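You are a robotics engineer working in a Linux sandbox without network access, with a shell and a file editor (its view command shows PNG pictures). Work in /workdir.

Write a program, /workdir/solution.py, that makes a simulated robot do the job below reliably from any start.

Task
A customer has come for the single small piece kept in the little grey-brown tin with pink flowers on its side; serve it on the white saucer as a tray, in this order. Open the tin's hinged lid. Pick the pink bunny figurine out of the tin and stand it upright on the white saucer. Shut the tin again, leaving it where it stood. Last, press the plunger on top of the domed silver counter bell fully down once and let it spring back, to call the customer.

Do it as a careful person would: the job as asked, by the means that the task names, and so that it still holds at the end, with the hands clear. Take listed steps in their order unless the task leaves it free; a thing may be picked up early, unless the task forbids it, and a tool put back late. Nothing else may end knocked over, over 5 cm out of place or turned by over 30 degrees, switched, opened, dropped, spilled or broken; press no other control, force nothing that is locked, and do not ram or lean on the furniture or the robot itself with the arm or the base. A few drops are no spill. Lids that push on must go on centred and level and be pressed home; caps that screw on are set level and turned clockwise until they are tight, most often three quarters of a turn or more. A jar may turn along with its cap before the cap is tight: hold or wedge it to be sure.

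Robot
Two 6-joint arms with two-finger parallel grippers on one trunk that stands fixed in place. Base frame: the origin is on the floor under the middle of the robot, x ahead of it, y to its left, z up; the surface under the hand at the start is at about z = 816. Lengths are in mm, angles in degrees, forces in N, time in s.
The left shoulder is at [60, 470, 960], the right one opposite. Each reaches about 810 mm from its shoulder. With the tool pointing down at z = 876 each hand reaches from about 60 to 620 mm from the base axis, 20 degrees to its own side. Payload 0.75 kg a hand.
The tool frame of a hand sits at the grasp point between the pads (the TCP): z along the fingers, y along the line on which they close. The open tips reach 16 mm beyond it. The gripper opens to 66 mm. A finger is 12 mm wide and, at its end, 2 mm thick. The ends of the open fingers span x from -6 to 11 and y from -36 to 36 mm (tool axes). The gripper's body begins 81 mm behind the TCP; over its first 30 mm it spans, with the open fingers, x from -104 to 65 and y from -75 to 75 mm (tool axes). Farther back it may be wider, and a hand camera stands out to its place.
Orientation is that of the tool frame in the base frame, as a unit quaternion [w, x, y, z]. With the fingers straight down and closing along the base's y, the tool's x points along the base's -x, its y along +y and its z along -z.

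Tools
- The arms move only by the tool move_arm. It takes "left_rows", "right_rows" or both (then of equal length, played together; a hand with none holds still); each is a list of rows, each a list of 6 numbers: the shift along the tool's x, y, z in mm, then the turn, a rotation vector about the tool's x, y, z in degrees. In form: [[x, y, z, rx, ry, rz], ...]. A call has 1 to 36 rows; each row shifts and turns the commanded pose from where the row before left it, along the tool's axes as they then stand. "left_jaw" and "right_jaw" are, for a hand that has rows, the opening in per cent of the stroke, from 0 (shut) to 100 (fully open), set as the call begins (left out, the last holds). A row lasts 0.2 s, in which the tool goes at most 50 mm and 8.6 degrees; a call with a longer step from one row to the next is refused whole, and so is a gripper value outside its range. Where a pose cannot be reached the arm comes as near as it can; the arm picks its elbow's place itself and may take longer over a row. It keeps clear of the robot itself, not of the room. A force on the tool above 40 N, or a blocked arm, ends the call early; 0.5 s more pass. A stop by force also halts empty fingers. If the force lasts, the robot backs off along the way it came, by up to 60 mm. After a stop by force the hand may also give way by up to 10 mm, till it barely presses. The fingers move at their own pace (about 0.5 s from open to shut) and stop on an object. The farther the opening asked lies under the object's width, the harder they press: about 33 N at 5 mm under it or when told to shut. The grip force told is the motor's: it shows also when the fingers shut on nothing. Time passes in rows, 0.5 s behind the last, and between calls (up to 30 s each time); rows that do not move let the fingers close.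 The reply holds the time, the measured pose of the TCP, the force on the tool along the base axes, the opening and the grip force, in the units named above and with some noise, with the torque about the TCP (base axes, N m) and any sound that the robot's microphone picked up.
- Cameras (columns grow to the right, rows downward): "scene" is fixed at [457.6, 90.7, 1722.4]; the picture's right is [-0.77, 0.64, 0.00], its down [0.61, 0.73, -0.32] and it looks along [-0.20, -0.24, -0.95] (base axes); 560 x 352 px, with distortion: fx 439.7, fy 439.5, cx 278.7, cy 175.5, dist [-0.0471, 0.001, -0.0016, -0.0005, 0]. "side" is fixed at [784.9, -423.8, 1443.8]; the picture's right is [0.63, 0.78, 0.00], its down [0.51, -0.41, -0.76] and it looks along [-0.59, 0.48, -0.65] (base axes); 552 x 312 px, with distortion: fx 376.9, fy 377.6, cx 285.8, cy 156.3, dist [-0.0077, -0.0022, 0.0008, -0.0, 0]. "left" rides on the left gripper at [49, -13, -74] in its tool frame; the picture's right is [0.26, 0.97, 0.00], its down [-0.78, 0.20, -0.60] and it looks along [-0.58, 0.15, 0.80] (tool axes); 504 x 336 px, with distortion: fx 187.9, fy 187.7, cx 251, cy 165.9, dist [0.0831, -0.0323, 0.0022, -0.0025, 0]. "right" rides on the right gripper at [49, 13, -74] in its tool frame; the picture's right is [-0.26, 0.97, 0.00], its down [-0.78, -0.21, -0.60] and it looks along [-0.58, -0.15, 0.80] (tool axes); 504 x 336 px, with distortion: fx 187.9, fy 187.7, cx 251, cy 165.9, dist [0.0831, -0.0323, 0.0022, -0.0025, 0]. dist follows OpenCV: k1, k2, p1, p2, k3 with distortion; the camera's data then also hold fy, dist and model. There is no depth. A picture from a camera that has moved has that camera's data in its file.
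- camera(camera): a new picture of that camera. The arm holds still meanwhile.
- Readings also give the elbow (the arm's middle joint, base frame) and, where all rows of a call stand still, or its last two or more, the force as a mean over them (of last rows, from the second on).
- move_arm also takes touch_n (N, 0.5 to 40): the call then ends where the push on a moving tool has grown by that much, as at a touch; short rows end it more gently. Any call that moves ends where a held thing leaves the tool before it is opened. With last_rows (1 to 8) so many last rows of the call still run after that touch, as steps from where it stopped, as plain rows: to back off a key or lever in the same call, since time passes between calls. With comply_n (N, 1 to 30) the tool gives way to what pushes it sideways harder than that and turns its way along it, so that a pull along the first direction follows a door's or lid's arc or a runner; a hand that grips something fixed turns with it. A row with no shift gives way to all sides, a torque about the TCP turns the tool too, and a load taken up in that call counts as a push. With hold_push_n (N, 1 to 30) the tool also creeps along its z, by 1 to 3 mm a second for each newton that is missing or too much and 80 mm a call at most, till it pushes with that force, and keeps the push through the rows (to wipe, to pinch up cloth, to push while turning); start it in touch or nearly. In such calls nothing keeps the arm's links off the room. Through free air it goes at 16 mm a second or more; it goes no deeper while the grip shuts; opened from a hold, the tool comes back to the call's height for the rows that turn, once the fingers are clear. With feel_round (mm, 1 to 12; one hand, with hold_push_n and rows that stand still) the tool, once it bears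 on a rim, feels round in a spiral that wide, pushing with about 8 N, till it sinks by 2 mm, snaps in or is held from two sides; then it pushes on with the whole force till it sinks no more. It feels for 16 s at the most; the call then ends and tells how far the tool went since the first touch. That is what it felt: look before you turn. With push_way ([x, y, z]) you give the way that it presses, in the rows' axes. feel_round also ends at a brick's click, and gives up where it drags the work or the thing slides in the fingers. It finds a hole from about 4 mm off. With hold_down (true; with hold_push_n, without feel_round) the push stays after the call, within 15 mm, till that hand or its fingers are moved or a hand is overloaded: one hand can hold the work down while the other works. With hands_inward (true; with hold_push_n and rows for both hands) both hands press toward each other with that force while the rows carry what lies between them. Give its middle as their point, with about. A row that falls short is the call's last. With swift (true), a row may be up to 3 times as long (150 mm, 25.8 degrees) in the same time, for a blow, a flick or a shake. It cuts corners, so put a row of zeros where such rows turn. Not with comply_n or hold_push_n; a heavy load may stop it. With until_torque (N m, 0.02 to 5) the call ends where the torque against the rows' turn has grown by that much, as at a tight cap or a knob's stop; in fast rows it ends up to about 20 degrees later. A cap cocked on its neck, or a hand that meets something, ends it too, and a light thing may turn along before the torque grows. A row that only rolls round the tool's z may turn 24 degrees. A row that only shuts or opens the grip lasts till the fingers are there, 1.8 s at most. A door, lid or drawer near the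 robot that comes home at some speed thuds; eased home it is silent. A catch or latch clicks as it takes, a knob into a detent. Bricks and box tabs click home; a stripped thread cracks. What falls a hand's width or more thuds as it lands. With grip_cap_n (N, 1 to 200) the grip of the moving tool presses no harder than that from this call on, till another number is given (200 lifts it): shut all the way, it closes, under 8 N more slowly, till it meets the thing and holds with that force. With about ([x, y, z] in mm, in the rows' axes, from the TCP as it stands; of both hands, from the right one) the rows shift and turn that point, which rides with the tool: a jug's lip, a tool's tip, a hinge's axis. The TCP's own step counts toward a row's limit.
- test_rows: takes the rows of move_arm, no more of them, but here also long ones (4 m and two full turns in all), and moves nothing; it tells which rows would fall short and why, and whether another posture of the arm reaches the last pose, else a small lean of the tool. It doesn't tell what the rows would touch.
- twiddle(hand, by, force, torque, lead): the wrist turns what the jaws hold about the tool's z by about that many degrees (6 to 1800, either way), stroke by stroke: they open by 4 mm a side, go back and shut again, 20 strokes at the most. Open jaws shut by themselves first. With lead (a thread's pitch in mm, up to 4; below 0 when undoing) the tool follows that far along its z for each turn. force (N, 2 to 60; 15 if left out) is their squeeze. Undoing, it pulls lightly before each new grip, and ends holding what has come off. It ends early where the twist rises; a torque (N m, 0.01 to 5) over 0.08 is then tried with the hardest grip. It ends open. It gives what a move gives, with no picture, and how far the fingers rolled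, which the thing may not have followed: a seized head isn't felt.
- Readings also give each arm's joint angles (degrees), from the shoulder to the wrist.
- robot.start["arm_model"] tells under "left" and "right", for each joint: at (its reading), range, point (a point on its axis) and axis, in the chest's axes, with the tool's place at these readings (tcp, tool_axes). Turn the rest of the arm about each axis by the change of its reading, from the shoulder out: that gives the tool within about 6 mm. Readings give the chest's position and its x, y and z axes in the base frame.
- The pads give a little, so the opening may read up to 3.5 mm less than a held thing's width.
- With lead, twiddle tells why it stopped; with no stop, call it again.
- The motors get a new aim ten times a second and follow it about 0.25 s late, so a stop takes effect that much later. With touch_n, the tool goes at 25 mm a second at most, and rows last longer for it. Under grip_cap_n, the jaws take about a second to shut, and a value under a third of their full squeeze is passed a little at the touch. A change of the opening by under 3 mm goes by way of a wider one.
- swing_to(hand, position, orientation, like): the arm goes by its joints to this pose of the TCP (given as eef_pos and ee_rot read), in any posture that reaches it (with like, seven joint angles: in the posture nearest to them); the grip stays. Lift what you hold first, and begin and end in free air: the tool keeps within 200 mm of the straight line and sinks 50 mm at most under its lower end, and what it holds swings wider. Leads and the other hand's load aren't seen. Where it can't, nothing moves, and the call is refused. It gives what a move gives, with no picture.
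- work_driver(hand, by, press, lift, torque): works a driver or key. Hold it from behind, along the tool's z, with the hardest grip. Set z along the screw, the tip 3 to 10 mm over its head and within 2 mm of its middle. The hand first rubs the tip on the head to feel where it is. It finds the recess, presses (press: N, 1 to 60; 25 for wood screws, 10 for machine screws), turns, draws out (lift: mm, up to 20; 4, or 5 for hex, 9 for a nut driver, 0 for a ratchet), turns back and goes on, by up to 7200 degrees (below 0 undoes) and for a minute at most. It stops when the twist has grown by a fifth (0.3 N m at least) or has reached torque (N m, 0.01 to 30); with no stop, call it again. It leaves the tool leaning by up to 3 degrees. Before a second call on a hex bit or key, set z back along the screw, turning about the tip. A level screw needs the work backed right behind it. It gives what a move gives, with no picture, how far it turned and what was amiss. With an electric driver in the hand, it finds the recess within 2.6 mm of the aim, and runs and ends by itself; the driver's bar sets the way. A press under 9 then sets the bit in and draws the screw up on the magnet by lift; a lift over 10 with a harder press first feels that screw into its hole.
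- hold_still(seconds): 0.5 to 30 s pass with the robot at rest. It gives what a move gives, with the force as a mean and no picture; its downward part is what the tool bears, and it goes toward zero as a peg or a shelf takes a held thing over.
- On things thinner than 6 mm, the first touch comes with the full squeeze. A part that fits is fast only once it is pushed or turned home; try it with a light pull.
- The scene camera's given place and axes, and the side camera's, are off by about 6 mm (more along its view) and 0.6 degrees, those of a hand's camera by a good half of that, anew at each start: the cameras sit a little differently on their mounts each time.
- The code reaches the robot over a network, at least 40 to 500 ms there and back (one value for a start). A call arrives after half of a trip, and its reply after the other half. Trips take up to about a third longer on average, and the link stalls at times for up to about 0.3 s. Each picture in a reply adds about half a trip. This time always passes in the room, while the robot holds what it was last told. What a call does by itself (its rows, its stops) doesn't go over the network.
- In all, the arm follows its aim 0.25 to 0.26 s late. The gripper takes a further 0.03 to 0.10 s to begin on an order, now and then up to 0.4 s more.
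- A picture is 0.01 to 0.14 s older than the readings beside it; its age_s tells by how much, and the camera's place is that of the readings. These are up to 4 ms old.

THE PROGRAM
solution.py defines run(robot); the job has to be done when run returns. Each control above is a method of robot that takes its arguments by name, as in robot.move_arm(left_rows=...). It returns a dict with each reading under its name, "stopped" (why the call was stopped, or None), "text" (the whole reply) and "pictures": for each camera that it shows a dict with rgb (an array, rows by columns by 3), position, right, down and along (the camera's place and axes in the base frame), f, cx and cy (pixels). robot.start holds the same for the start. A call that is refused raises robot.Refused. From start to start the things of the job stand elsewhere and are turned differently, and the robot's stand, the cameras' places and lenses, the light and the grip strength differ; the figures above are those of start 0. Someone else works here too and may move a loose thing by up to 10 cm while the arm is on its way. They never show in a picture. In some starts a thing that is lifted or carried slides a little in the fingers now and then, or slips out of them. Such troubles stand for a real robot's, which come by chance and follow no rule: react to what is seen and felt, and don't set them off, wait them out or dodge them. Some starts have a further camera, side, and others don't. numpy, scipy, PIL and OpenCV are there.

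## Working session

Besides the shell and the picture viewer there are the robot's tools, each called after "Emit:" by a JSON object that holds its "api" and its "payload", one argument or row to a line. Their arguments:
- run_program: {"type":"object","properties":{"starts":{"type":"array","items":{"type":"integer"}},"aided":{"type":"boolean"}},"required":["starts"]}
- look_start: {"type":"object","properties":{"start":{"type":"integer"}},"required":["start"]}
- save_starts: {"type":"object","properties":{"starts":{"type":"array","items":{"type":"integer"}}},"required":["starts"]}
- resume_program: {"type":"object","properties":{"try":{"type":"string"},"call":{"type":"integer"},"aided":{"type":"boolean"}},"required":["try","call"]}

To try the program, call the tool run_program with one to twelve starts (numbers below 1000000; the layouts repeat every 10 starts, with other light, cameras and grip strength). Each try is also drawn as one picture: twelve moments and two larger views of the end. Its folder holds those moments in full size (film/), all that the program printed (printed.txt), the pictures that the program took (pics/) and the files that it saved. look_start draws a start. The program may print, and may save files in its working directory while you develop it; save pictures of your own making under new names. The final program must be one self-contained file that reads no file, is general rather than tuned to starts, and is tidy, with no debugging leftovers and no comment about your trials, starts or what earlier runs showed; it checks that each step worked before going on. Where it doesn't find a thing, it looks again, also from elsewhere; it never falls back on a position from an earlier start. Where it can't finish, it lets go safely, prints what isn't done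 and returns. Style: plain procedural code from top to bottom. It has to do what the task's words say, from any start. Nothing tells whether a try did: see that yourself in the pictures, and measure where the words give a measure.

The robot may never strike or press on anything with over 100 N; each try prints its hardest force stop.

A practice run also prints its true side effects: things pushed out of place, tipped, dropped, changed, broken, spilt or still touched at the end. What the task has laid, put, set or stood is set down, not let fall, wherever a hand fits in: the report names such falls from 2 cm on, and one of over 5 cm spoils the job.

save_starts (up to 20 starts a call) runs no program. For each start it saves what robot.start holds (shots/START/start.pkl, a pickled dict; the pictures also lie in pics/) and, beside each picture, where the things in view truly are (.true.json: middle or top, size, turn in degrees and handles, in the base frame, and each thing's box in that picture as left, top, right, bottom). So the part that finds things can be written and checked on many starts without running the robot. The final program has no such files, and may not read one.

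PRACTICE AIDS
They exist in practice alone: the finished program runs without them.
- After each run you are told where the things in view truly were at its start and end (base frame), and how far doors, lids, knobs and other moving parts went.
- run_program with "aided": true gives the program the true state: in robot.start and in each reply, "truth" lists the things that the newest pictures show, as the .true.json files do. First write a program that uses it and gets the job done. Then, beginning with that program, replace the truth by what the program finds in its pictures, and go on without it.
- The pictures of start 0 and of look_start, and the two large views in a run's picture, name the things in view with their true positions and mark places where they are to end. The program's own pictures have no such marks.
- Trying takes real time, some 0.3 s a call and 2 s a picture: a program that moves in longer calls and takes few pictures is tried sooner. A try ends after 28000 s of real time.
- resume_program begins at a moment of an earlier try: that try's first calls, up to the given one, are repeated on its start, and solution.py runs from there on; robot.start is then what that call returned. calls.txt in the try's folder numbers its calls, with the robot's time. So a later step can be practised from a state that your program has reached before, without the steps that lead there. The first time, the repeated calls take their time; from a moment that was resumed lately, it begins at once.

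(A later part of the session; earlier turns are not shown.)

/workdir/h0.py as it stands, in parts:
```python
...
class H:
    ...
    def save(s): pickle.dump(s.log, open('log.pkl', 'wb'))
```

Emit:
{"api": "run_program", "payload": {
  "starts": [300,301,302,303,304,305,306,307,308,309],
  "aided": false
}}

```text
start 300: the program ran to its end; ended at 244 s after 84 calls; force stops 0; side effects: none; picture: runs/043_start300/film.png
truly, at the start (base frame, mm): floral tin lid middle [420.0, -50.0, 884.0], turned to -0.0 degrees (shut 0.0, open 100.0); saucer middle [326.0, -228.0, 826.0], turned 171.0 degrees; bell plunger middle [380.0, 120.0, 873.0], slid to -0.0 (shut 0.0, open 6.0); counter bell middle [380.0, 120.0, 839.0], turned -90.0 degrees; floral tin middle [419.0, -50.0, 846.0], turned -90.0 degrees; piggy bank middle [618.0, 104.0, 874.0], turned -70.0 degrees; tag drawer middle [397.0, 42.0, 706.0], slid to 0.0 (shut 0.0, open 340.0); dip dish middle [580.0, -70.0, 831.0], turned -90.0 degrees; rubber price stamp middle [540.0, -190.0, 855.0], turned -90.0 degrees; coin middle [685.0, -20.0, 817.0], turned -90.0 degrees; coin middle [672.0, -85.0, 817.0], turned 50.0 degrees; pad of price tickets middle [555.0, -300.0, 821.0], turned -90.0 degrees; coin middle [700.0, -55.0, 817.0], turned -20.0 degrees
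truly, at the end (base frame, mm): floral tin lid middle [420.0, -53.0, 884.0], turned to -0.0 degrees (shut 0.0, open 100.0); pink bunny figurine middle [324.0, -227.0, 850.0], turned -91.0 degrees; saucer middle [326.0, -228.0, 826.0], turned 171.0 degrees; bell plunger middle [380.0, 120.0, 873.0], slid to -0.0 (shut 0.0, open 6.0); ink pad middle [544.0, -445.0, 823.0], turned -90.0 degrees; sponge middle [560.0, -570.0, 832.0]; cloth drawer middle [397.0, -562.0, 706.0], slid to 0.0 (shut 0.0, open 340.0); pad of price tickets middle [555.0, -300.0, 821.0], turned -90.0 degrees; ink pad lid middle [616.0, -445.0, 819.0], turned to 180.0 degrees (shut 0.0, open 180.0); counter bell middle [380.0, 120.0, 839.0], turned -90.0 degrees
truly, parts that move: floral tin lid turns from 0 (shut) to 100 (open) degrees: -0 at the start, -0 to 100 on the way, -0 at the end; bell plunger slides from 0 (shut) to 6 (open) mm: -0 at the start, -0 to 6 on the way, -0 at the end; tag drawer slides from 0 (shut) to 340 (open) mm: 0 at the start, 0 to 0 on the way, 0 at the end; cloth drawer slides from 0 (shut) to 340 (open) mm: 0 at the start, 0 to 0 on the way, 0 at the end; ink pad lid turns from 0 (shut) to 180 (open) degrees: 180 at the start, 180 to 180 on the way, 180 at the end

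start 301: the program ran to its end; ended at 359 s after 114 calls; force stops 0; side effects: none; picture: runs/043_start301/film.png
truly, at the start (base frame, mm): floral tin lid middle [470.0, 50.0, 884.0], turned to -0.0 degrees (shut 0.0, open 100.0); saucer middle [409.0, -228.0, 826.0], turned -4.0 degrees; bell plunger middle [430.0, 220.0, 873.0], slid to -0.0 (shut 0.0, open 6.0); counter bell middle [430.0, 220.0, 839.0], turned -90.0 degrees; floral tin middle [469.0, 50.0, 846.0], turned -90.0 degrees; rubber price stamp middle [590.0, -90.0, 855.0], turned -90.0 degrees; tag drawer middle [447.0, 142.0, 706.0], slid to 0.0 (shut 0.0, open 340.0); pad of price tickets middle [605.0, -200.0, 821.0], turned -90.0 degrees; dip dish middle [630.0, 30.0, 831.0], turned -90.0 degrees
truly, at the end (base frame, mm): floral tin lid middle [470.0, 51.0, 884.0], turned to -0.0 degrees (shut 0.0, open 100.0); pink bunny figurine middle [407.0, -225.0, 850.0], turned -88.0 degrees; saucer middle [409.0, -228.0, 826.0], turned -4.0 degrees; bell plunger middle [431.0, 219.0, 873.0], slid to -0.0 (shut 0.0, open 6.0); counter bell middle [431.0, 219.0, 839.0], turned -90.0 degrees; cloth drawer middle [447.0, -462.0, 706.0], slid to 0.0 (shut 0.0, open 340.0); sponge middle [610.0, -470.0, 832.0]; ink pad middle [594.0, -345.0, 823.0], turned -90.0 degrees
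truly, parts that move: floral tin lid turns from 0 (shut) to 100 (open) degrees: -0 at the start, -0 to 97.6 on the way, -0 at the end; bell plunger slides from 0 (shut) to 6 (open) mm: -0 at the start, -0 to 6 on the way, -0 at the end; tag drawer slides from 0 (shut) to 340 (open) mm: 0 at the start, 0 to 0 on the way, 0 at the end; cloth drawer slides from 0 (shut) to 340 (open) mm: 0 at the start, 0 to 0 on the way, 0 at the end; ink pad lid turns from 0 (shut) to 180 (open) degrees: 180 at the start, 180 to 180 on the way, 180 at the end; kitchen scale tare button slides from 0 (shut) to 2 (open) mm: -0 at the start, -0 to -0 on the way, -0 at the end

start 302: the program ran to its end; ended at 279 s after 89 calls; force stops 0; side effects: none; picture: runs/043_start302/film.png
truly, at the start (base frame, mm): floral tin lid middle [420.0, -50.0, 884.0], turned to -0.0 degrees (shut 0.0, open 100.0); saucer middle [337.0, -232.0, 826.0], turned 149.0 degrees; bell plunger middle [380.0, 120.0, 873.0], slid to -0.0 (shut 0.0, open 6.0); counter bell middle [380.0, 120.0, 839.0], turned -90.0 degrees; floral tin middle [419.0, -50.0, 846.0], turned -90.0 degrees; piggy bank middle [618.0, 104.0, 874.0], turned -70.0 degrees; tag drawer middle [397.0, 42.0, 706.0], slid to 0.0 (shut 0.0, open 340.0); rubber price stamp middle [540.0, -190.0, 855.0], turned -90.0 degrees; dip dish middle [580.0, -70.0, 831.0], turned -90.0 degrees; pad of price tickets middle [555.0, -300.0, 821.0], turned -90.0 degrees; coin middle [685.0, -20.0, 817.0], turned -90.0 degrees; coin middle [672.0, -85.0, 817.0], turned 50.0 degrees; ink pad middle [544.0, -445.0, 823.0], turned -90.0 degrees
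truly, at the end (base frame, mm): floral tin lid middle [421.0, -52.0, 884.0], turned to -0.0 degrees (shut 0.0, open 100.0); pink bunny figurine middle [335.0, -230.0, 850.0], turned -93.0 degrees; saucer middle [337.0, -232.0, 826.0], turned 149.0 degrees; bell plunger middle [380.0, 120.0, 873.0], slid to -0.0 (shut 0.0, open 6.0); ink pad middle [544.0, -445.0, 823.0], turned -90.0 degrees; sponge middle [560.0, -570.0, 832.0]; cloth drawer middle [397.0, -562.0, 706.0], slid to 0.0 (shut 0.0, open 340.0); pad of price tickets middle [555.0, -300.0, 821.0], turned -90.0 degrees; ink pad lid middle [616.0, -445.0, 819.0], turned to 180.0 degrees (shut 0.0, open 180.0); counter bell middle [380.0, 120.0, 839.0], turned -90.0 degrees
truly, parts that move: floral tin lid turns from 0 (shut) to 100 (open) degrees: -0 at the start, -0 to 97.2 on the way, -0 at the end; bell plunger slides from 0 (shut) to 6 (open) mm: -0 at the start, -0 to 6 on the way, -0 at the end; tag drawer slides from 0 (shut) to 340 (open) mm: 0 at the start, 0 to 0 on the way, 0 at the end; cloth drawer slides from 0 (shut) to 340 (open) mm: 0 at the start, 0 to 0 on the way, 0 at the end; ink pad lid turns from 0 (shut) to 180 (open) degrees: 180 at the start, 180 to 180 on the way, 180 at the end; kitchen scale tare button slides from 0 (shut) to 2 (open) mm: -0 at the start, -0 to -0 on the way, -0 at the end

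start 303: the program ran to its end; ended at 256 s after 86 calls; force stops 0; side effects: none; picture: runs/043_start303/film.png
truly, at the start (base frame, mm): floral tin lid middle [420.0, 0.0, 884.0], turned to -0.0 degrees (shut 0.0, open 100.0); saucer middle [367.0, -286.0, 826.0], turned 123.0 degrees; bell plunger middle [380.0, 170.0, 873.0], slid to -0.0 (shut 0.0, open 6.0); counter bell middle [380.0, 170.0, 839.0], turned -90.0 degrees; floral tin middle [419.0, 0.0, 846.0], turned -90.0 degrees; piggy bank middle [618.0, 154.0, 874.0], turned -70.0 degrees; tag drawer middle [397.0, 92.0, 706.0], slid to 0.0 (shut 0.0, open 340.0); dip dish middle [580.0, -20.0, 831.0], turned -90.0 degrees; rubber price stamp middle [540.0, -140.0, 855.0], turned -90.0 degrees; coin middle [685.0, 30.0, 817.0], turned -90.0 degrees; pad of price tickets middle [555.0, -250.0, 821.0], turned -90.0 degrees; coin middle [672.0, -35.0, 817.0], turned 50.0 degrees; coin middle [700.0, -5.0, 817.0], turned -20.0 degrees
truly, at the end (base frame, mm): floral tin lid middle [418.0, 3.0, 884.0], turned to -0.0 degrees (shut 0.0, open 100.0); pink bunny figurine middle [363.0, -287.0, 850.0], turned -89.0 degrees; saucer middle [367.0, -286.0, 826.0], turned 123.0 degrees; bell plunger middle [380.0, 170.0, 873.0], slid to -0.0 (shut 0.0, open 6.0); sponge middle [560.0, -520.0, 832.0]; ink pad middle [544.0, -395.0, 823.0], turned -90.0 degrees; cloth drawer middle [397.0, -512.0, 706.0], slid to 0.0 (shut 0.0, open 340.0); counter bell middle [380.0, 170.0, 839.0], turned -90.0 degrees; ink pad lid middle [616.0, -395.0, 819.0], turned to 180.0 degrees (shut 0.0, open 180.0); pad of price tickets middle [555.0, -250.0, 821.0], turned -90.0 degrees
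truly, parts that move: floral tin lid turns from 0 (shut) to 100 (open) degrees: -0 at the start, -0 to 95.8 on the way, -0 at the end; bell plunger slides from 0 (shut) to 6 (open) mm: -0 at the start, -0 to 6 on the way, -0 at the end; tag drawer slides from 0 (shut) to 340 (open) mm: 0 at the start, 0 to 0 on the way, 0 at the end; cloth drawer slides from 0 (shut) to 340 (open) mm: 0 at the start, 0 to 0 on the way, 0 at the end; ink pad lid turns from 0 (shut) to 180 (open) degrees: 180 at the start, 180 to 180 on the way, 180 at the end; cash box lid turns from 0 (shut) to 100 (open) degrees: -0 at the start, -0 to -0 on the way, -0 at the end; kitchen scale tare button slides from 0 (shut) to 2 (open) mm: -0 at the start, -0 to -0 on the way, -0 at the end

start 304: the program ran to its end; ended at 358 s after 153 calls; force stops 3, the hardest at 40 N; side effects: pink bunny tipped; pink bunny was dropped, not set down; pink bunny figurine was let fall 6 cm into its place; picture: runs/043_start304/film.png
truly, at the start (base frame, mm): floral tin lid middle [420.0, -50.0, 884.0], turned to -0.0 degrees (shut 0.0, open 100.0); saucer middle [369.0, -224.0, 826.0], turned 152.0 degrees; bell plunger middle [380.0, 120.0, 873.0], slid to -0.0 (shut 0.0, open 6.0); counter bell middle [380.0, 120.0, 839.0], turned -90.0 degrees; floral tin middle [419.0, -50.0, 846.0], turned -90.0 degrees; rubber price stamp middle [540.0, -190.0, 855.0], turned -90.0 degrees; piggy bank middle [618.0, 104.0, 874.0], turned -70.0 degrees; dip dish middle [580.0, -70.0, 831.0], turned -90.0 degrees; tag drawer middle [397.0, 42.0, 706.0], slid to 0.0 (shut 0.0, open 340.0); pad of price tickets middle [555.0, -300.0, 821.0], turned -90.0 degrees; ball of wrapping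 paper middle [680.0, -184.0, 830.0]; coin middle [672.0, -85.0, 817.0], turned 50.0 degrees; ink pad middle [544.0, -445.0, 823.0], turned -90.0 degrees; coin middle [685.0, -20.0, 817.0], turned -90.0 degrees; coin middle [700.0, -55.0, 817.0], turned -20.0 degrees
truly, at the end (base frame, mm): floral tin lid middle [461.0, -26.0, 894.0], turned to 98.7 degrees (shut 0.0, open 100.0); pink bunny figurine middle [433.0, -49.0, 836.0], turned -165.0 degrees; saucer middle [369.0, -224.0, 826.0], turned 152.0 degrees; bell plunger middle [380.0, 120.0, 873.0], slid to -0.0 (shut 0.0, open 6.0); ink pad middle [544.0, -445.0, 823.0], turned -90.0 degrees; sponge middle [560.0, -570.0, 832.0]; cloth drawer middle [397.0, -562.0, 706.0], slid to 0.0 (shut 0.0, open 340.0); pad of price tickets middle [555.0, -300.0, 821.0], turned -90.0 degrees; ink pad lid middle [616.0, -445.0, 819.0], turned to 180.0 degrees (shut 0.0, open 180.0); counter bell middle [380.0, 120.0, 839.0], turned -90.0 degrees
truly, parts that move: floral tin lid turns from 0 (shut) to 100 (open) degrees: -0 at the start, -0 to 98.7 on the way, 98.7 at the end; bell plunger slides from 0 (shut) to 6 (open) mm: -0 at the start, -0 to -0 on the way, -0 at the end; tag drawer slides from 0 (shut) to 340 (open) mm: 0 at the start, 0 to 0 on the way, 0 at the end; cloth drawer slides from 0 (shut) to 340 (open) mm: 0 at the start, 0 to 0 on the way, 0 at the end; ink pad lid turns from 0 (shut) to 180 (open) degrees: 180 at the start, 180 to 180 on the way, 180 at the end; kitchen scale tare button slides from 0 (shut) to 2 (open) mm: -0 at the start, -0 to -0 on the way, -0 at the end; pink candle lamp box left dust flap turns from 0 (shut) to 130 (open) degrees: 16 at the start, 16 to 16 on the way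, 16 at the end
Trouble: the bunny slipped out of the fingers.
Trouble: the right arm was stopped: stopped in row 3 (right hand): the force on the tool passed its limit at 40 N (the readings are from after the stop); the commanded pose is now the measured one.
Trouble: the right arm was stopped: stopped in row 7 (right hand): the force on the tool passed its limit at 40 N (the readings are from after the stop); the commanded pose is now the measured one.
Trouble: the right arm was stopped: stopped in row 8 (right hand): the force on the tool passed its limit at 40 N (the readings are from after the stop); the commanded pose is now the measured one.
Trouble: the fingers missed the bunny.
Trouble: the bunny does not stand in the tin, and is not to be seen on the counter or the saucer.
Not done: standing the bunny on the saucer, shutting the tin, ringing the bell.

start 305: the program ran to its end; ended at 273 s after 86 calls; force stops 0; side effects: none; picture: runs/043_start305/film.png
truly, at the start (base frame, mm): floral tin lid middle [470.0, 0.0, 884.0], turned to -0.0 degrees (shut 0.0, open 100.0); saucer middle [418.0, -221.0, 826.0], turned 168.0 degrees; bell plunger middle [430.0, 170.0, 873.0], slid to -0.0 (shut 0.0, open 6.0); counter bell middle [430.0, 170.0, 839.0], turned -90.0 degrees; floral tin middle [469.0, 0.0, 846.0], turned -90.0 degrees; rubber price stamp middle [590.0, -140.0, 855.0], turned -90.0 degrees; pad of price tickets middle [605.0, -250.0, 821.0], turned -90.0 degrees; tag drawer middle [447.0, 92.0, 706.0], slid to 0.0 (shut 0.0, open 340.0); dip dish middle [630.0, -20.0, 831.0], turned -90.0 degrees; piggy bank middle [668.0, 154.0, 874.0], turned -70.0 degrees; ink pad middle [594.0, -395.0, 823.0], turned -90.0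 degrees
truly, at the end (base frame, mm): floral tin lid middle [470.0, 1.0, 884.0], turned to -0.0 degrees (shut 0.0, open 100.0); pink bunny figurine middle [417.0, -219.0, 850.0], turned -92.0 degrees; saucer middle [418.0, -221.0, 826.0], turned 168.0 degrees; bell plunger middle [430.0, 170.0, 873.0], slid to -0.0 (shut 0.0, open 6.0); cloth drawer middle [447.0, -512.0, 706.0], slid to 0.0 (shut 0.0, open 340.0); ink pad middle [594.0, -395.0, 823.0], turned -90.0 degrees; sponge middle [610.0, -520.0, 832.0]; counter bell middle [430.0, 170.0, 839.0], turned -90.0 degrees
truly, parts that move: floral tin lid turns from 0 (shut) to 100 (open) degrees: -0 at the start, -0 to 95.9 on the way, -0 at the end; bell plunger slides from 0 (shut) to 6 (open) mm: -0 at the start, -0 to 6 on the way, -0 at the end; tag drawer slides from 0 (shut) to 340 (open) mm: 0 at the start, 0 to 0 on the way, 0 at the end; cloth drawer slides from 0 (shut) to 340 (open) mm: 0 at the start, 0 to 0 on the way, 0 at the end; ink pad lid turns from 0 (shut) to 180 (open) degrees: 180 at the start, 180 to 180 on the way, 180 at the end; kitchen scale tare button slides from 0 (shut) to 2 (open) mm: -0 at the start, -0 to -0 on the way, -0 at the end

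start 306: the program ran to its end; ended at 363 s after 119 calls; force stops 0; side effects: none; picture: runs/043_start306/film.png
truly, at the start (base frame, mm): floral tin lid middle [420.0, 50.0, 884.0], turned to -0.0 degrees (shut 0.0, open 100.0); saucer middle [388.0, -282.0, 826.0], turned 58.0 degrees; bell plunger middle [380.0, 220.0, 873.0], slid to -0.0 (shut 0.0, open 6.0); counter bell middle [380.0, 220.0, 839.0], turned -90.0 degrees; floral tin middle [419.0, 50.0, 846.0], turned -90.0 degrees; tag drawer middle [397.0, 142.0, 706.0], slid to 0.0 (shut 0.0, open 340.0); piggy bank middle [618.0, 204.0, 874.0], turned -70.0 degrees; dip dish middle [580.0, 30.0, 831.0], turned -90.0 degrees; rubber price stamp middle [540.0, -90.0, 855.0], turned -90.0 degrees; pad of price tickets middle [555.0, -200.0, 821.0], turned -90.0 degrees; coin middle [685.0, 80.0, 817.0], turned -90.0 degrees; coin middle [672.0, 15.0, 817.0], turned 50.0 degrees
truly, at the end (base frame, mm): floral tin lid middle [421.0, 53.0, 884.0], turned to -0.0 degrees (shut 0.0, open 100.0); pink bunny figurine middle [386.0, -282.0, 850.0], turned -93.0 degrees; saucer middle [388.0, -282.0, 826.0], turned 58.0 degrees; bell plunger middle [380.0, 220.0, 873.0], slid to -0.0 (shut 0.0, open 6.0); counter bell middle [380.0, 220.0, 839.0], turned -90.0 degrees; sponge middle [560.0, -470.0, 832.0]; cloth drawer middle [397.0, -462.0, 706.0], slid to 0.0 (shut 0.0, open 340.0); ink pad middle [544.0, -345.0, 823.0], turned -90.0 degrees; cash box lid middle [608.0, -670.0, 888.0], turned to -0.0 degrees (shut 0.0, open 100.0); ink pad lid middle [616.0, -345.0, 819.0], turned to 180.0 degrees (shut 0.0, open 180.0)
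truly, parts that move: floral tin lid turns from 0 (shut) to 100 (open) degrees: -0 at the start, -0 to 96.2 on the way, -0 at the end; bell plunger slides from 0 (shut) to 6 (open) mm: -0 at the start, -0 to 6 on the way, -0 at the end; tag drawer slides from 0 (shut) to 340 (open) mm: 0 at the start, 0 to 0 on the way, 0 at the end; cloth drawer slides from 0 (shut) to 340 (open) mm: 0 at the start, 0 to 0 on the way, 0 at the end; cash box lid turns from 0 (shut) to 100 (open) degrees: -0 at the start, -0 to -0 on the way, -0 at the end; ink pad lid turns from 0 (shut) to 180 (open) degrees: 180 at the start, 180 to 180 on the way, 180 at the end; kitchen scale tare button slides from 0 (shut) to 2 (open) mm: -0 at the start, -0 to -0 on the way, -0 at the end

start 307: the program ran to its end; ended at 379 s after 119 calls; force stops 0; side effects: none; picture: runs/043_start307/film.png
truly, at the start (base frame, mm): floral tin lid middle [520.0, 50.0, 884.0], turned to -0.0 degrees (shut 0.0, open 100.0); saucer middle [424.0, -185.0, 826.0], turned -2.0 degrees; bell plunger middle [480.0, 220.0, 873.0], slid to -0.0 (shut 0.0, open 6.0); counter bell middle [480.0, 220.0, 839.0], turned -90.0 degrees; floral tin middle [519.0, 50.0, 846.0], turned -90.0 degrees; tag drawer middle [497.0, 142.0, 706.0], slid to 0.0 (shut 0.0, open 340.0); dip dish middle [680.0, 30.0, 831.0], turned -90.0 degrees; rubber price stamp middle [640.0, -90.0, 855.0], turned -90.0 degrees; piggy bank middle [719.0, 204.0, 874.0], turned -70.0 degrees
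truly, at the end (base frame, mm): floral tin lid middle [520.0, 46.0, 884.0], turned to -0.0 degrees (shut 0.0, open 100.0); pink bunny figurine middle [425.0, -184.0, 850.0], turned -88.0 degrees; saucer middle [424.0, -185.0, 826.0], turned -2.0 degrees; bell plunger middle [480.0, 220.0, 873.0], slid to -0.0 (shut 0.0, open 6.0); counter bell middle [480.0, 220.0, 839.0], turned -90.0 degrees; cloth drawer middle [497.0, -462.0, 706.0], slid to 0.0 (shut 0.0, open 340.0); sponge middle [660.0, -470.0, 832.0]
truly, parts that move: floral tin lid turns from 0 (shut) to 100 (open) degrees: -0 at the start, -0 to 98.1 on the way, -0 at the end; bell plunger slides from 0 (shut) to 6 (open) mm: -0 at the start, -0 to 6 on the way, -0 at the end; tag drawer slides from 0 (shut) to 340 (open) mm: 0 at the start, 0 to 0 on the way, 0 at the end; cloth drawer slides from 0 (shut) to 340 (open) mm: 0 at the start, 0 to 0 on the way, 0 at the end; ink pad lid turns from 0 (shut) to 180 (open) degrees: 180 at the start, 180 to 180 on the way, 180 at the end; kitchen scale tare button slides from 0 (shut) to 2 (open) mm: -0 at the start, -0 to -0 on the way, -0 at the end

start 308: the program ran to its end; ended at 260 s after 86 calls; force stops 0; side effects: none; picture: runs/043_start308/film.png
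truly, at the start (base frame, mm): floral tin lid middle [420.0, 0.0, 884.0], turned to -0.0 degrees (shut 0.0, open 100.0); saucer middle [330.0, -213.0, 826.0], turned -127.0 degrees; bell plunger middle [380.0, 170.0, 873.0], slid to -0.0 (shut 0.0, open 6.0); counter bell middle [380.0, 170.0, 839.0], turned -90.0 degrees; floral tin middle [419.0, 0.0, 846.0], turned -90.0 degrees; piggy bank middle [618.0, 154.0, 874.0], turned -70.0 degrees; tag drawer middle [397.0, 92.0, 706.0], slid to 0.0 (shut 0.0, open 340.0); rubber price stamp middle [540.0, -140.0, 855.0], turned -90.0 degrees; dip dish middle [580.0, -20.0, 831.0], turned -90.0 degrees; pad of price tickets middle [555.0, -250.0, 821.0], turned -90.0 degrees; coin middle [685.0, 30.0, 817.0], turned -90.0 degrees
truly, at the end (base frame, mm): floral tin lid middle [420.0, -2.0, 884.0], turned to -0.0 degrees (shut 0.0, open 100.0); pink bunny figurine middle [329.0, -211.0, 850.0], turned -92.0 degrees; saucer middle [330.0, -213.0, 826.0], turned -127.0 degrees; bell plunger middle [380.0, 170.0, 873.0], slid to -0.0 (shut 0.0, open 6.0); sponge middle [560.0, -520.0, 832.0]; ink pad middle [544.0, -395.0, 823.0], turned -90.0 degrees; cloth drawer middle [397.0, -512.0, 706.0], slid to 0.0 (shut 0.0, open 340.0); counter bell middle [380.0, 170.0, 839.0], turned -90.0 degrees; ink pad lid middle [616.0, -395.0, 819.0], turned to 180.0 degrees (shut 0.0, open 180.0); pad of price tickets middle [555.0, -250.0, 821.0], turned -90.0 degrees; cash box catch middle [519.0, -792.0, 854.0], turned to 0.0 degrees (shut 0.0, open 90.0)
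truly, parts that move: floral tin lid turns from 0 (shut) to 100 (open) degrees: -0 at the start, -0 to 96.3 on the way, -0 at the end; bell plunger slides from 0 (shut) to 6 (open) mm: -0 at the start, -0 to 6 on the way, -0 at the end; tag drawer slides from 0 (shut) to 340 (open) mm: 0 at the start, 0 to 0 on the way, 0 at the end; cloth drawer slides from 0 (shut) to 340 (open) mm: 0 at the start, 0 to 0 on the way, 0 at the end; ink pad lid turns from 0 (shut) to 180 (open) degrees: 180 at the start, 180 to 180 on the way, 180 at the end; cash box catch turns from 0 (shut) to 90 (open) degrees: 0 at the start, 0 to 0 on the way, 0 at the end; cash box lid turns from 0 (shut) to 100 (open) degrees: -0 at the start, -0 to -0 on the way, -0 at the end

start 309: the program ran to its end; ended at 272 s after 87 calls; force stops 0; side effects: none; picture: runs/043_start309/film.png
truly, at the start (base frame, mm): floral tin lid middle [470.0, 0.0, 884.0], turned to -0.0 degrees (shut 0.0, open 100.0); saucer middle [421.0, -254.0, 826.0], turned 13.0 degrees; bell plunger middle [430.0, 170.0, 873.0], slid to -0.0 (shut 0.0, open 6.0); counter bell middle [430.0, 170.0, 839.0], turned -90.0 degrees; floral tin middle [469.0, 0.0, 846.0], turned -90.0 degrees; rubber price stamp middle [590.0, -140.0, 855.0], turned -90.0 degrees; pad of price tickets middle [605.0, -250.0, 821.0], turned -90.0 degrees; tag drawer middle [447.0, 92.0, 706.0], slid to 0.0 (shut 0.0, open 340.0); ink pad middle [594.0, -395.0, 823.0], turned -90.0 degrees; piggy bank middle [668.0, 154.0, 874.0], turned -70.0 degrees; dip dish middle [630.0, -20.0, 831.0], turned -90.0 degrees; ink pad lid middle [666.0, -395.0, 819.0], turned to 180.0 degrees (shut 0.0, open 180.0); ball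 of wrapping paper middle [730.0, -134.0, 830.0]; sponge middle [610.0, -520.0, 832.0]
truly, at the end (base frame, mm): floral tin lid middle [469.0, -2.0, 884.0], turned to -0.0 degrees (shut 0.0, open 100.0); pink bunny figurine middle [418.0, -254.0, 850.0], turned -91.0 degrees; saucer middle [421.0, -254.0, 826.0], turned 13.0 degrees; bell plunger middle [431.0, 170.0, 873.0], slid to -0.0 (shut 0.0, open 6.0); cloth drawer middle [447.0, -512.0, 706.0], slid to 0.0 (shut 0.0, open 340.0); ink pad middle [594.0, -395.0, 823.0], turned -90.0 degrees; sponge middle [610.0, -520.0, 832.0]; counter bell middle [431.0, 170.0, 839.0], turned -90.0 degrees
truly, parts that move: floral tin lid turns from 0 (shut) to 100 (open) degrees: -0 at the start, -0 to 98.4 on the way, -0 at the end; bell plunger slides from 0 (shut) to 6 (open) mm: -0 at the start, -0 to 6 on the way, -0 at the end; tag drawer slides from 0 (shut) to 340 (open) mm: 0 at the start, 0 to 0 on the way, 0 at the end; ink pad lid turns from 0 (shut) to 180 (open) degrees: 180 at the start, 180 to 180 on the way, 180 at the end; cloth drawer slides from 0 (shut) to 340 (open) mm: 0 at the start, 0 to 0 on the way, 0 at the end; kitchen scale tare button slides from 0 (shut) to 2 (open) mm: -0 at the start, -0 to -0 on the way, -0 at the end
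```

View /workdir/runs/043_start304/film.png

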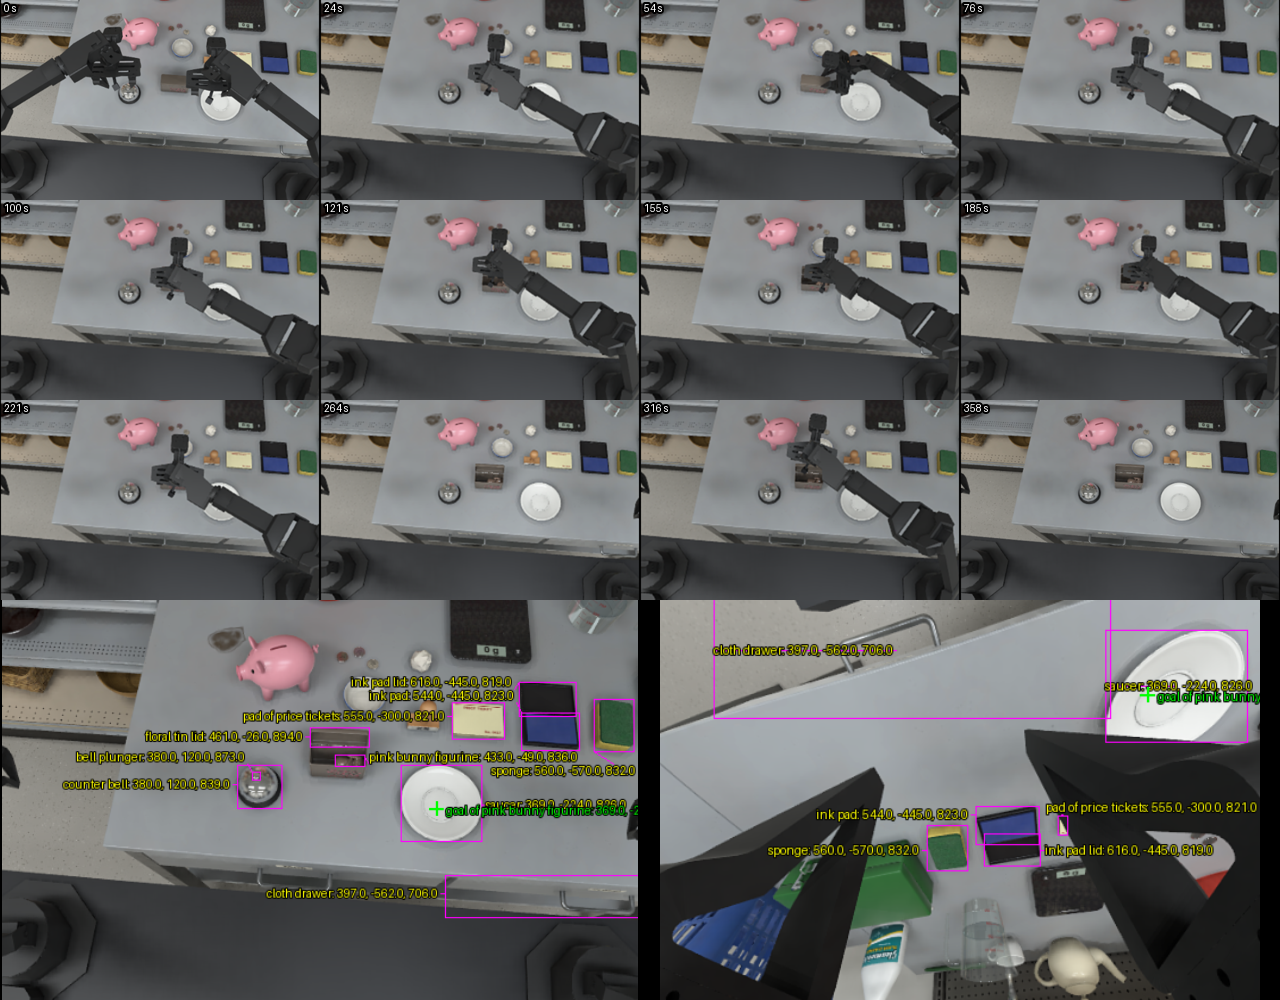

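```bash
cd /workdir && cp solution.py old/final_043.py && mkdir -p old/parts7 && cp parts/*.py old/parts7/ && ls runs/043_start304 runs/043_start304/pics | head -100; cut -c1-220 runs/043_start304/calls.txt | sed -n 30,160p
```

```text
runs/043_start304:
calls.txt
film
film.png
pics
printed.txt
solution.py

runs/043_start304/pics:
000_left.json
000_left.png
000_right.json
000_right.png
000_scene.json
000_scene.png
000_side.json
000_side.png
004_scene.json
004_scene.png
007_right.json
007_right.png
011_right.json
011_right.png
013_right.json
013_right.png
016_right.json
016_right.png
026_right.json
026_right.png
036_right.json
036_right.png
039_right.json
039_right.png
047_right.json
047_right.png
049_right.json
049_right.png
052_right.json
052_right.png
054_right.json
054_right.png
068_right.json
068_right.png
071_right.json
071_right.png
074_right.json
074_right.png
089_right.json
089_right.png
091_right.json
091_right.png
093_right.json
093_right.png
106_right.json
106_right.png
109_right.json
109_right.png
111_right.json
111_right.png
124_right.json
124_right.png
126_right.json
126_right.png
128_right.json
128_right.png
140_right.json
140_right.png
142_right.json
142_right.png
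145_scene.json
145_scene.png
146_side.json
146_side.png
148_right.json
148_right.png
150_right.json
150_right.png
152_right.json
152_right.png
156_left.json
156_left.png
159_right.json
159_right.png
163_left.json
163_left.png
166_right.json
166_right.png
170_right.json
170_right.png
173_left.json
173_left.png
177_right.json
177_right.png
180_left.json
180_left.png
30 86.2 s move_arm
31 92.0 s move_arm
32 94.2 s move_arm
33 96.5 s move_arm
34 99.5 s move_arm
35 99.8 s camera
36 101.8 s move_arm
37 102.1 s camera
38 105.7 s move_arm
39 106.0 s camera
40 109.4 s move_arm
41 109.7 s camera
42 113.8 s move_arm
43 115.8 s move_arm
44 121.2 s move_arm
45 122.8 s move_arm
46 123.8 s move_arm
47 125.5 s move_arm
48 126.5 s move_arm
49 129.3 s move_arm
50 131.1 s move_arm
51 133.3 s move_arm
52 133.6 s camera
53 137.4 s move_arm
54 137.7 s camera
55 141.1 s move_arm
56 142.5 s move_arm
57 142.7 s camera
58 146.1 s move_arm
59 148.5 s move_arm
60 150.9 s move_arm
61 152.1 s move_arm
62 153.7 s move_arm
63 154.8 s move_arm
64 156.3 s move_arm
65 157.3 s move_arm
66 160.1 s move_arm
67 162.3 s move_arm
68 164.5 s move_arm
69 164.8 s camera
70 168.8 s move_arm
71 169.1 s camera
72 172.2 s move_arm
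73 172.5 s camera
74 175.7 s move_arm
75 178.1 s move_arm
76 180.2 s move_arm
77 181.8 s move_arm
78 182.7 s move_arm
79 184.3 s move_arm
80 185.2 s move_arm
81 188.0 s move_arm
82 190.2 s move_arm
83 192.4 s move_arm
84 192.7 s camera
85 196.8 s move_arm
86 197.1 s camera
87 200.3 s move_arm
88 200.6 s camera
89 204.1 s move_arm
90 206.5 s move_arm
91 208.8 s move_arm
92 210.3 s move_arm
93 211.3 s move_arm
94 212.9 s move_arm
95 213.8 s move_arm
96 216.7 s move_arm
97 218.9 s move_arm
98 221.2 s move_arm
99 221.4 s camera
100 225.6 s move_arm
101 225.8 s camera
102 229.4 s move_arm
103 229.6 s camera
104 233.0 s move_arm
105 235.8 s move_arm
106 237.3 s move_arm
107 238.3 s move_arm
108 240.0 s move_arm
109 241.0 s move_arm
110 243.9 s move_arm
111 246.3 s move_arm
112 248.5 s move_arm
113 248.8 s camera
114 255.6 s move_arm
115 255.8 s camera
116 263.7 s move_arm
117 264.0 s camera
118 264.4 s camera
119 269.1 s move_arm
120 269.3 s camera
121 273.2 s move_arm
122 273.5 s camera
123 277.1 s move_arm
124 277.3 s camera
125 282.0 s move_arm
126 286.7 s move_arm
127 286.9 s camera
128 291.8 s move_arm
129 295.3 s move_arm
130 295.5 s camera
131 299.1 s move_arm
132 302.5 s move_arm
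133 302.8 s camera
134 306.4 s move_arm
135 313.1 s move_arm
136 313.3 s camera
137 315.5 s move_arm
138 318.8 s move_arm
139 319.1 s camera
140 324.5 s move_arm
141 329.8 s move_arm
142 330.0 s camera
143 335.4 s move_arm
144 339.7 s move_arm
145 340.0 s camera
146 344.2 s move_arm
147 348.3 s move_arm
148 348.5 s camera
149 350.3 s move_arm
150 351.3 s move_arm
151 352.9 s move_arm
152 353.8 s move_arm
153 357.9 s move_arm
```

```bash
cd /workdir && cat > m304.py <<'EOF'
from PIL import Image, ImageDraw
import sys
names = sys.argv[2:]
d = sys.argv[1]
W,H=504,336
cols=3
im = Image.new('RGB',(W*cols,H*((len(names)+cols-1)//cols)))
for i,n in enumerate(names):
    p = Image.open(f'{d}/pics/{n}.png').convert('RGB').resize((W,H))
    ImageDraw.Draw(p).text((4,4),n,fill=(255,255,0))
    im.paste(p,(W*(i%cols),H*(i//cols)))
im.save('viz/b.png')
EOF
python3 m304.py runs/043_start304 049_right 052_right 054_right 068_right 071_right 074_right 089_right 091_right 093_right 109_right 126_right 142_right
```

```text
(no output)
```

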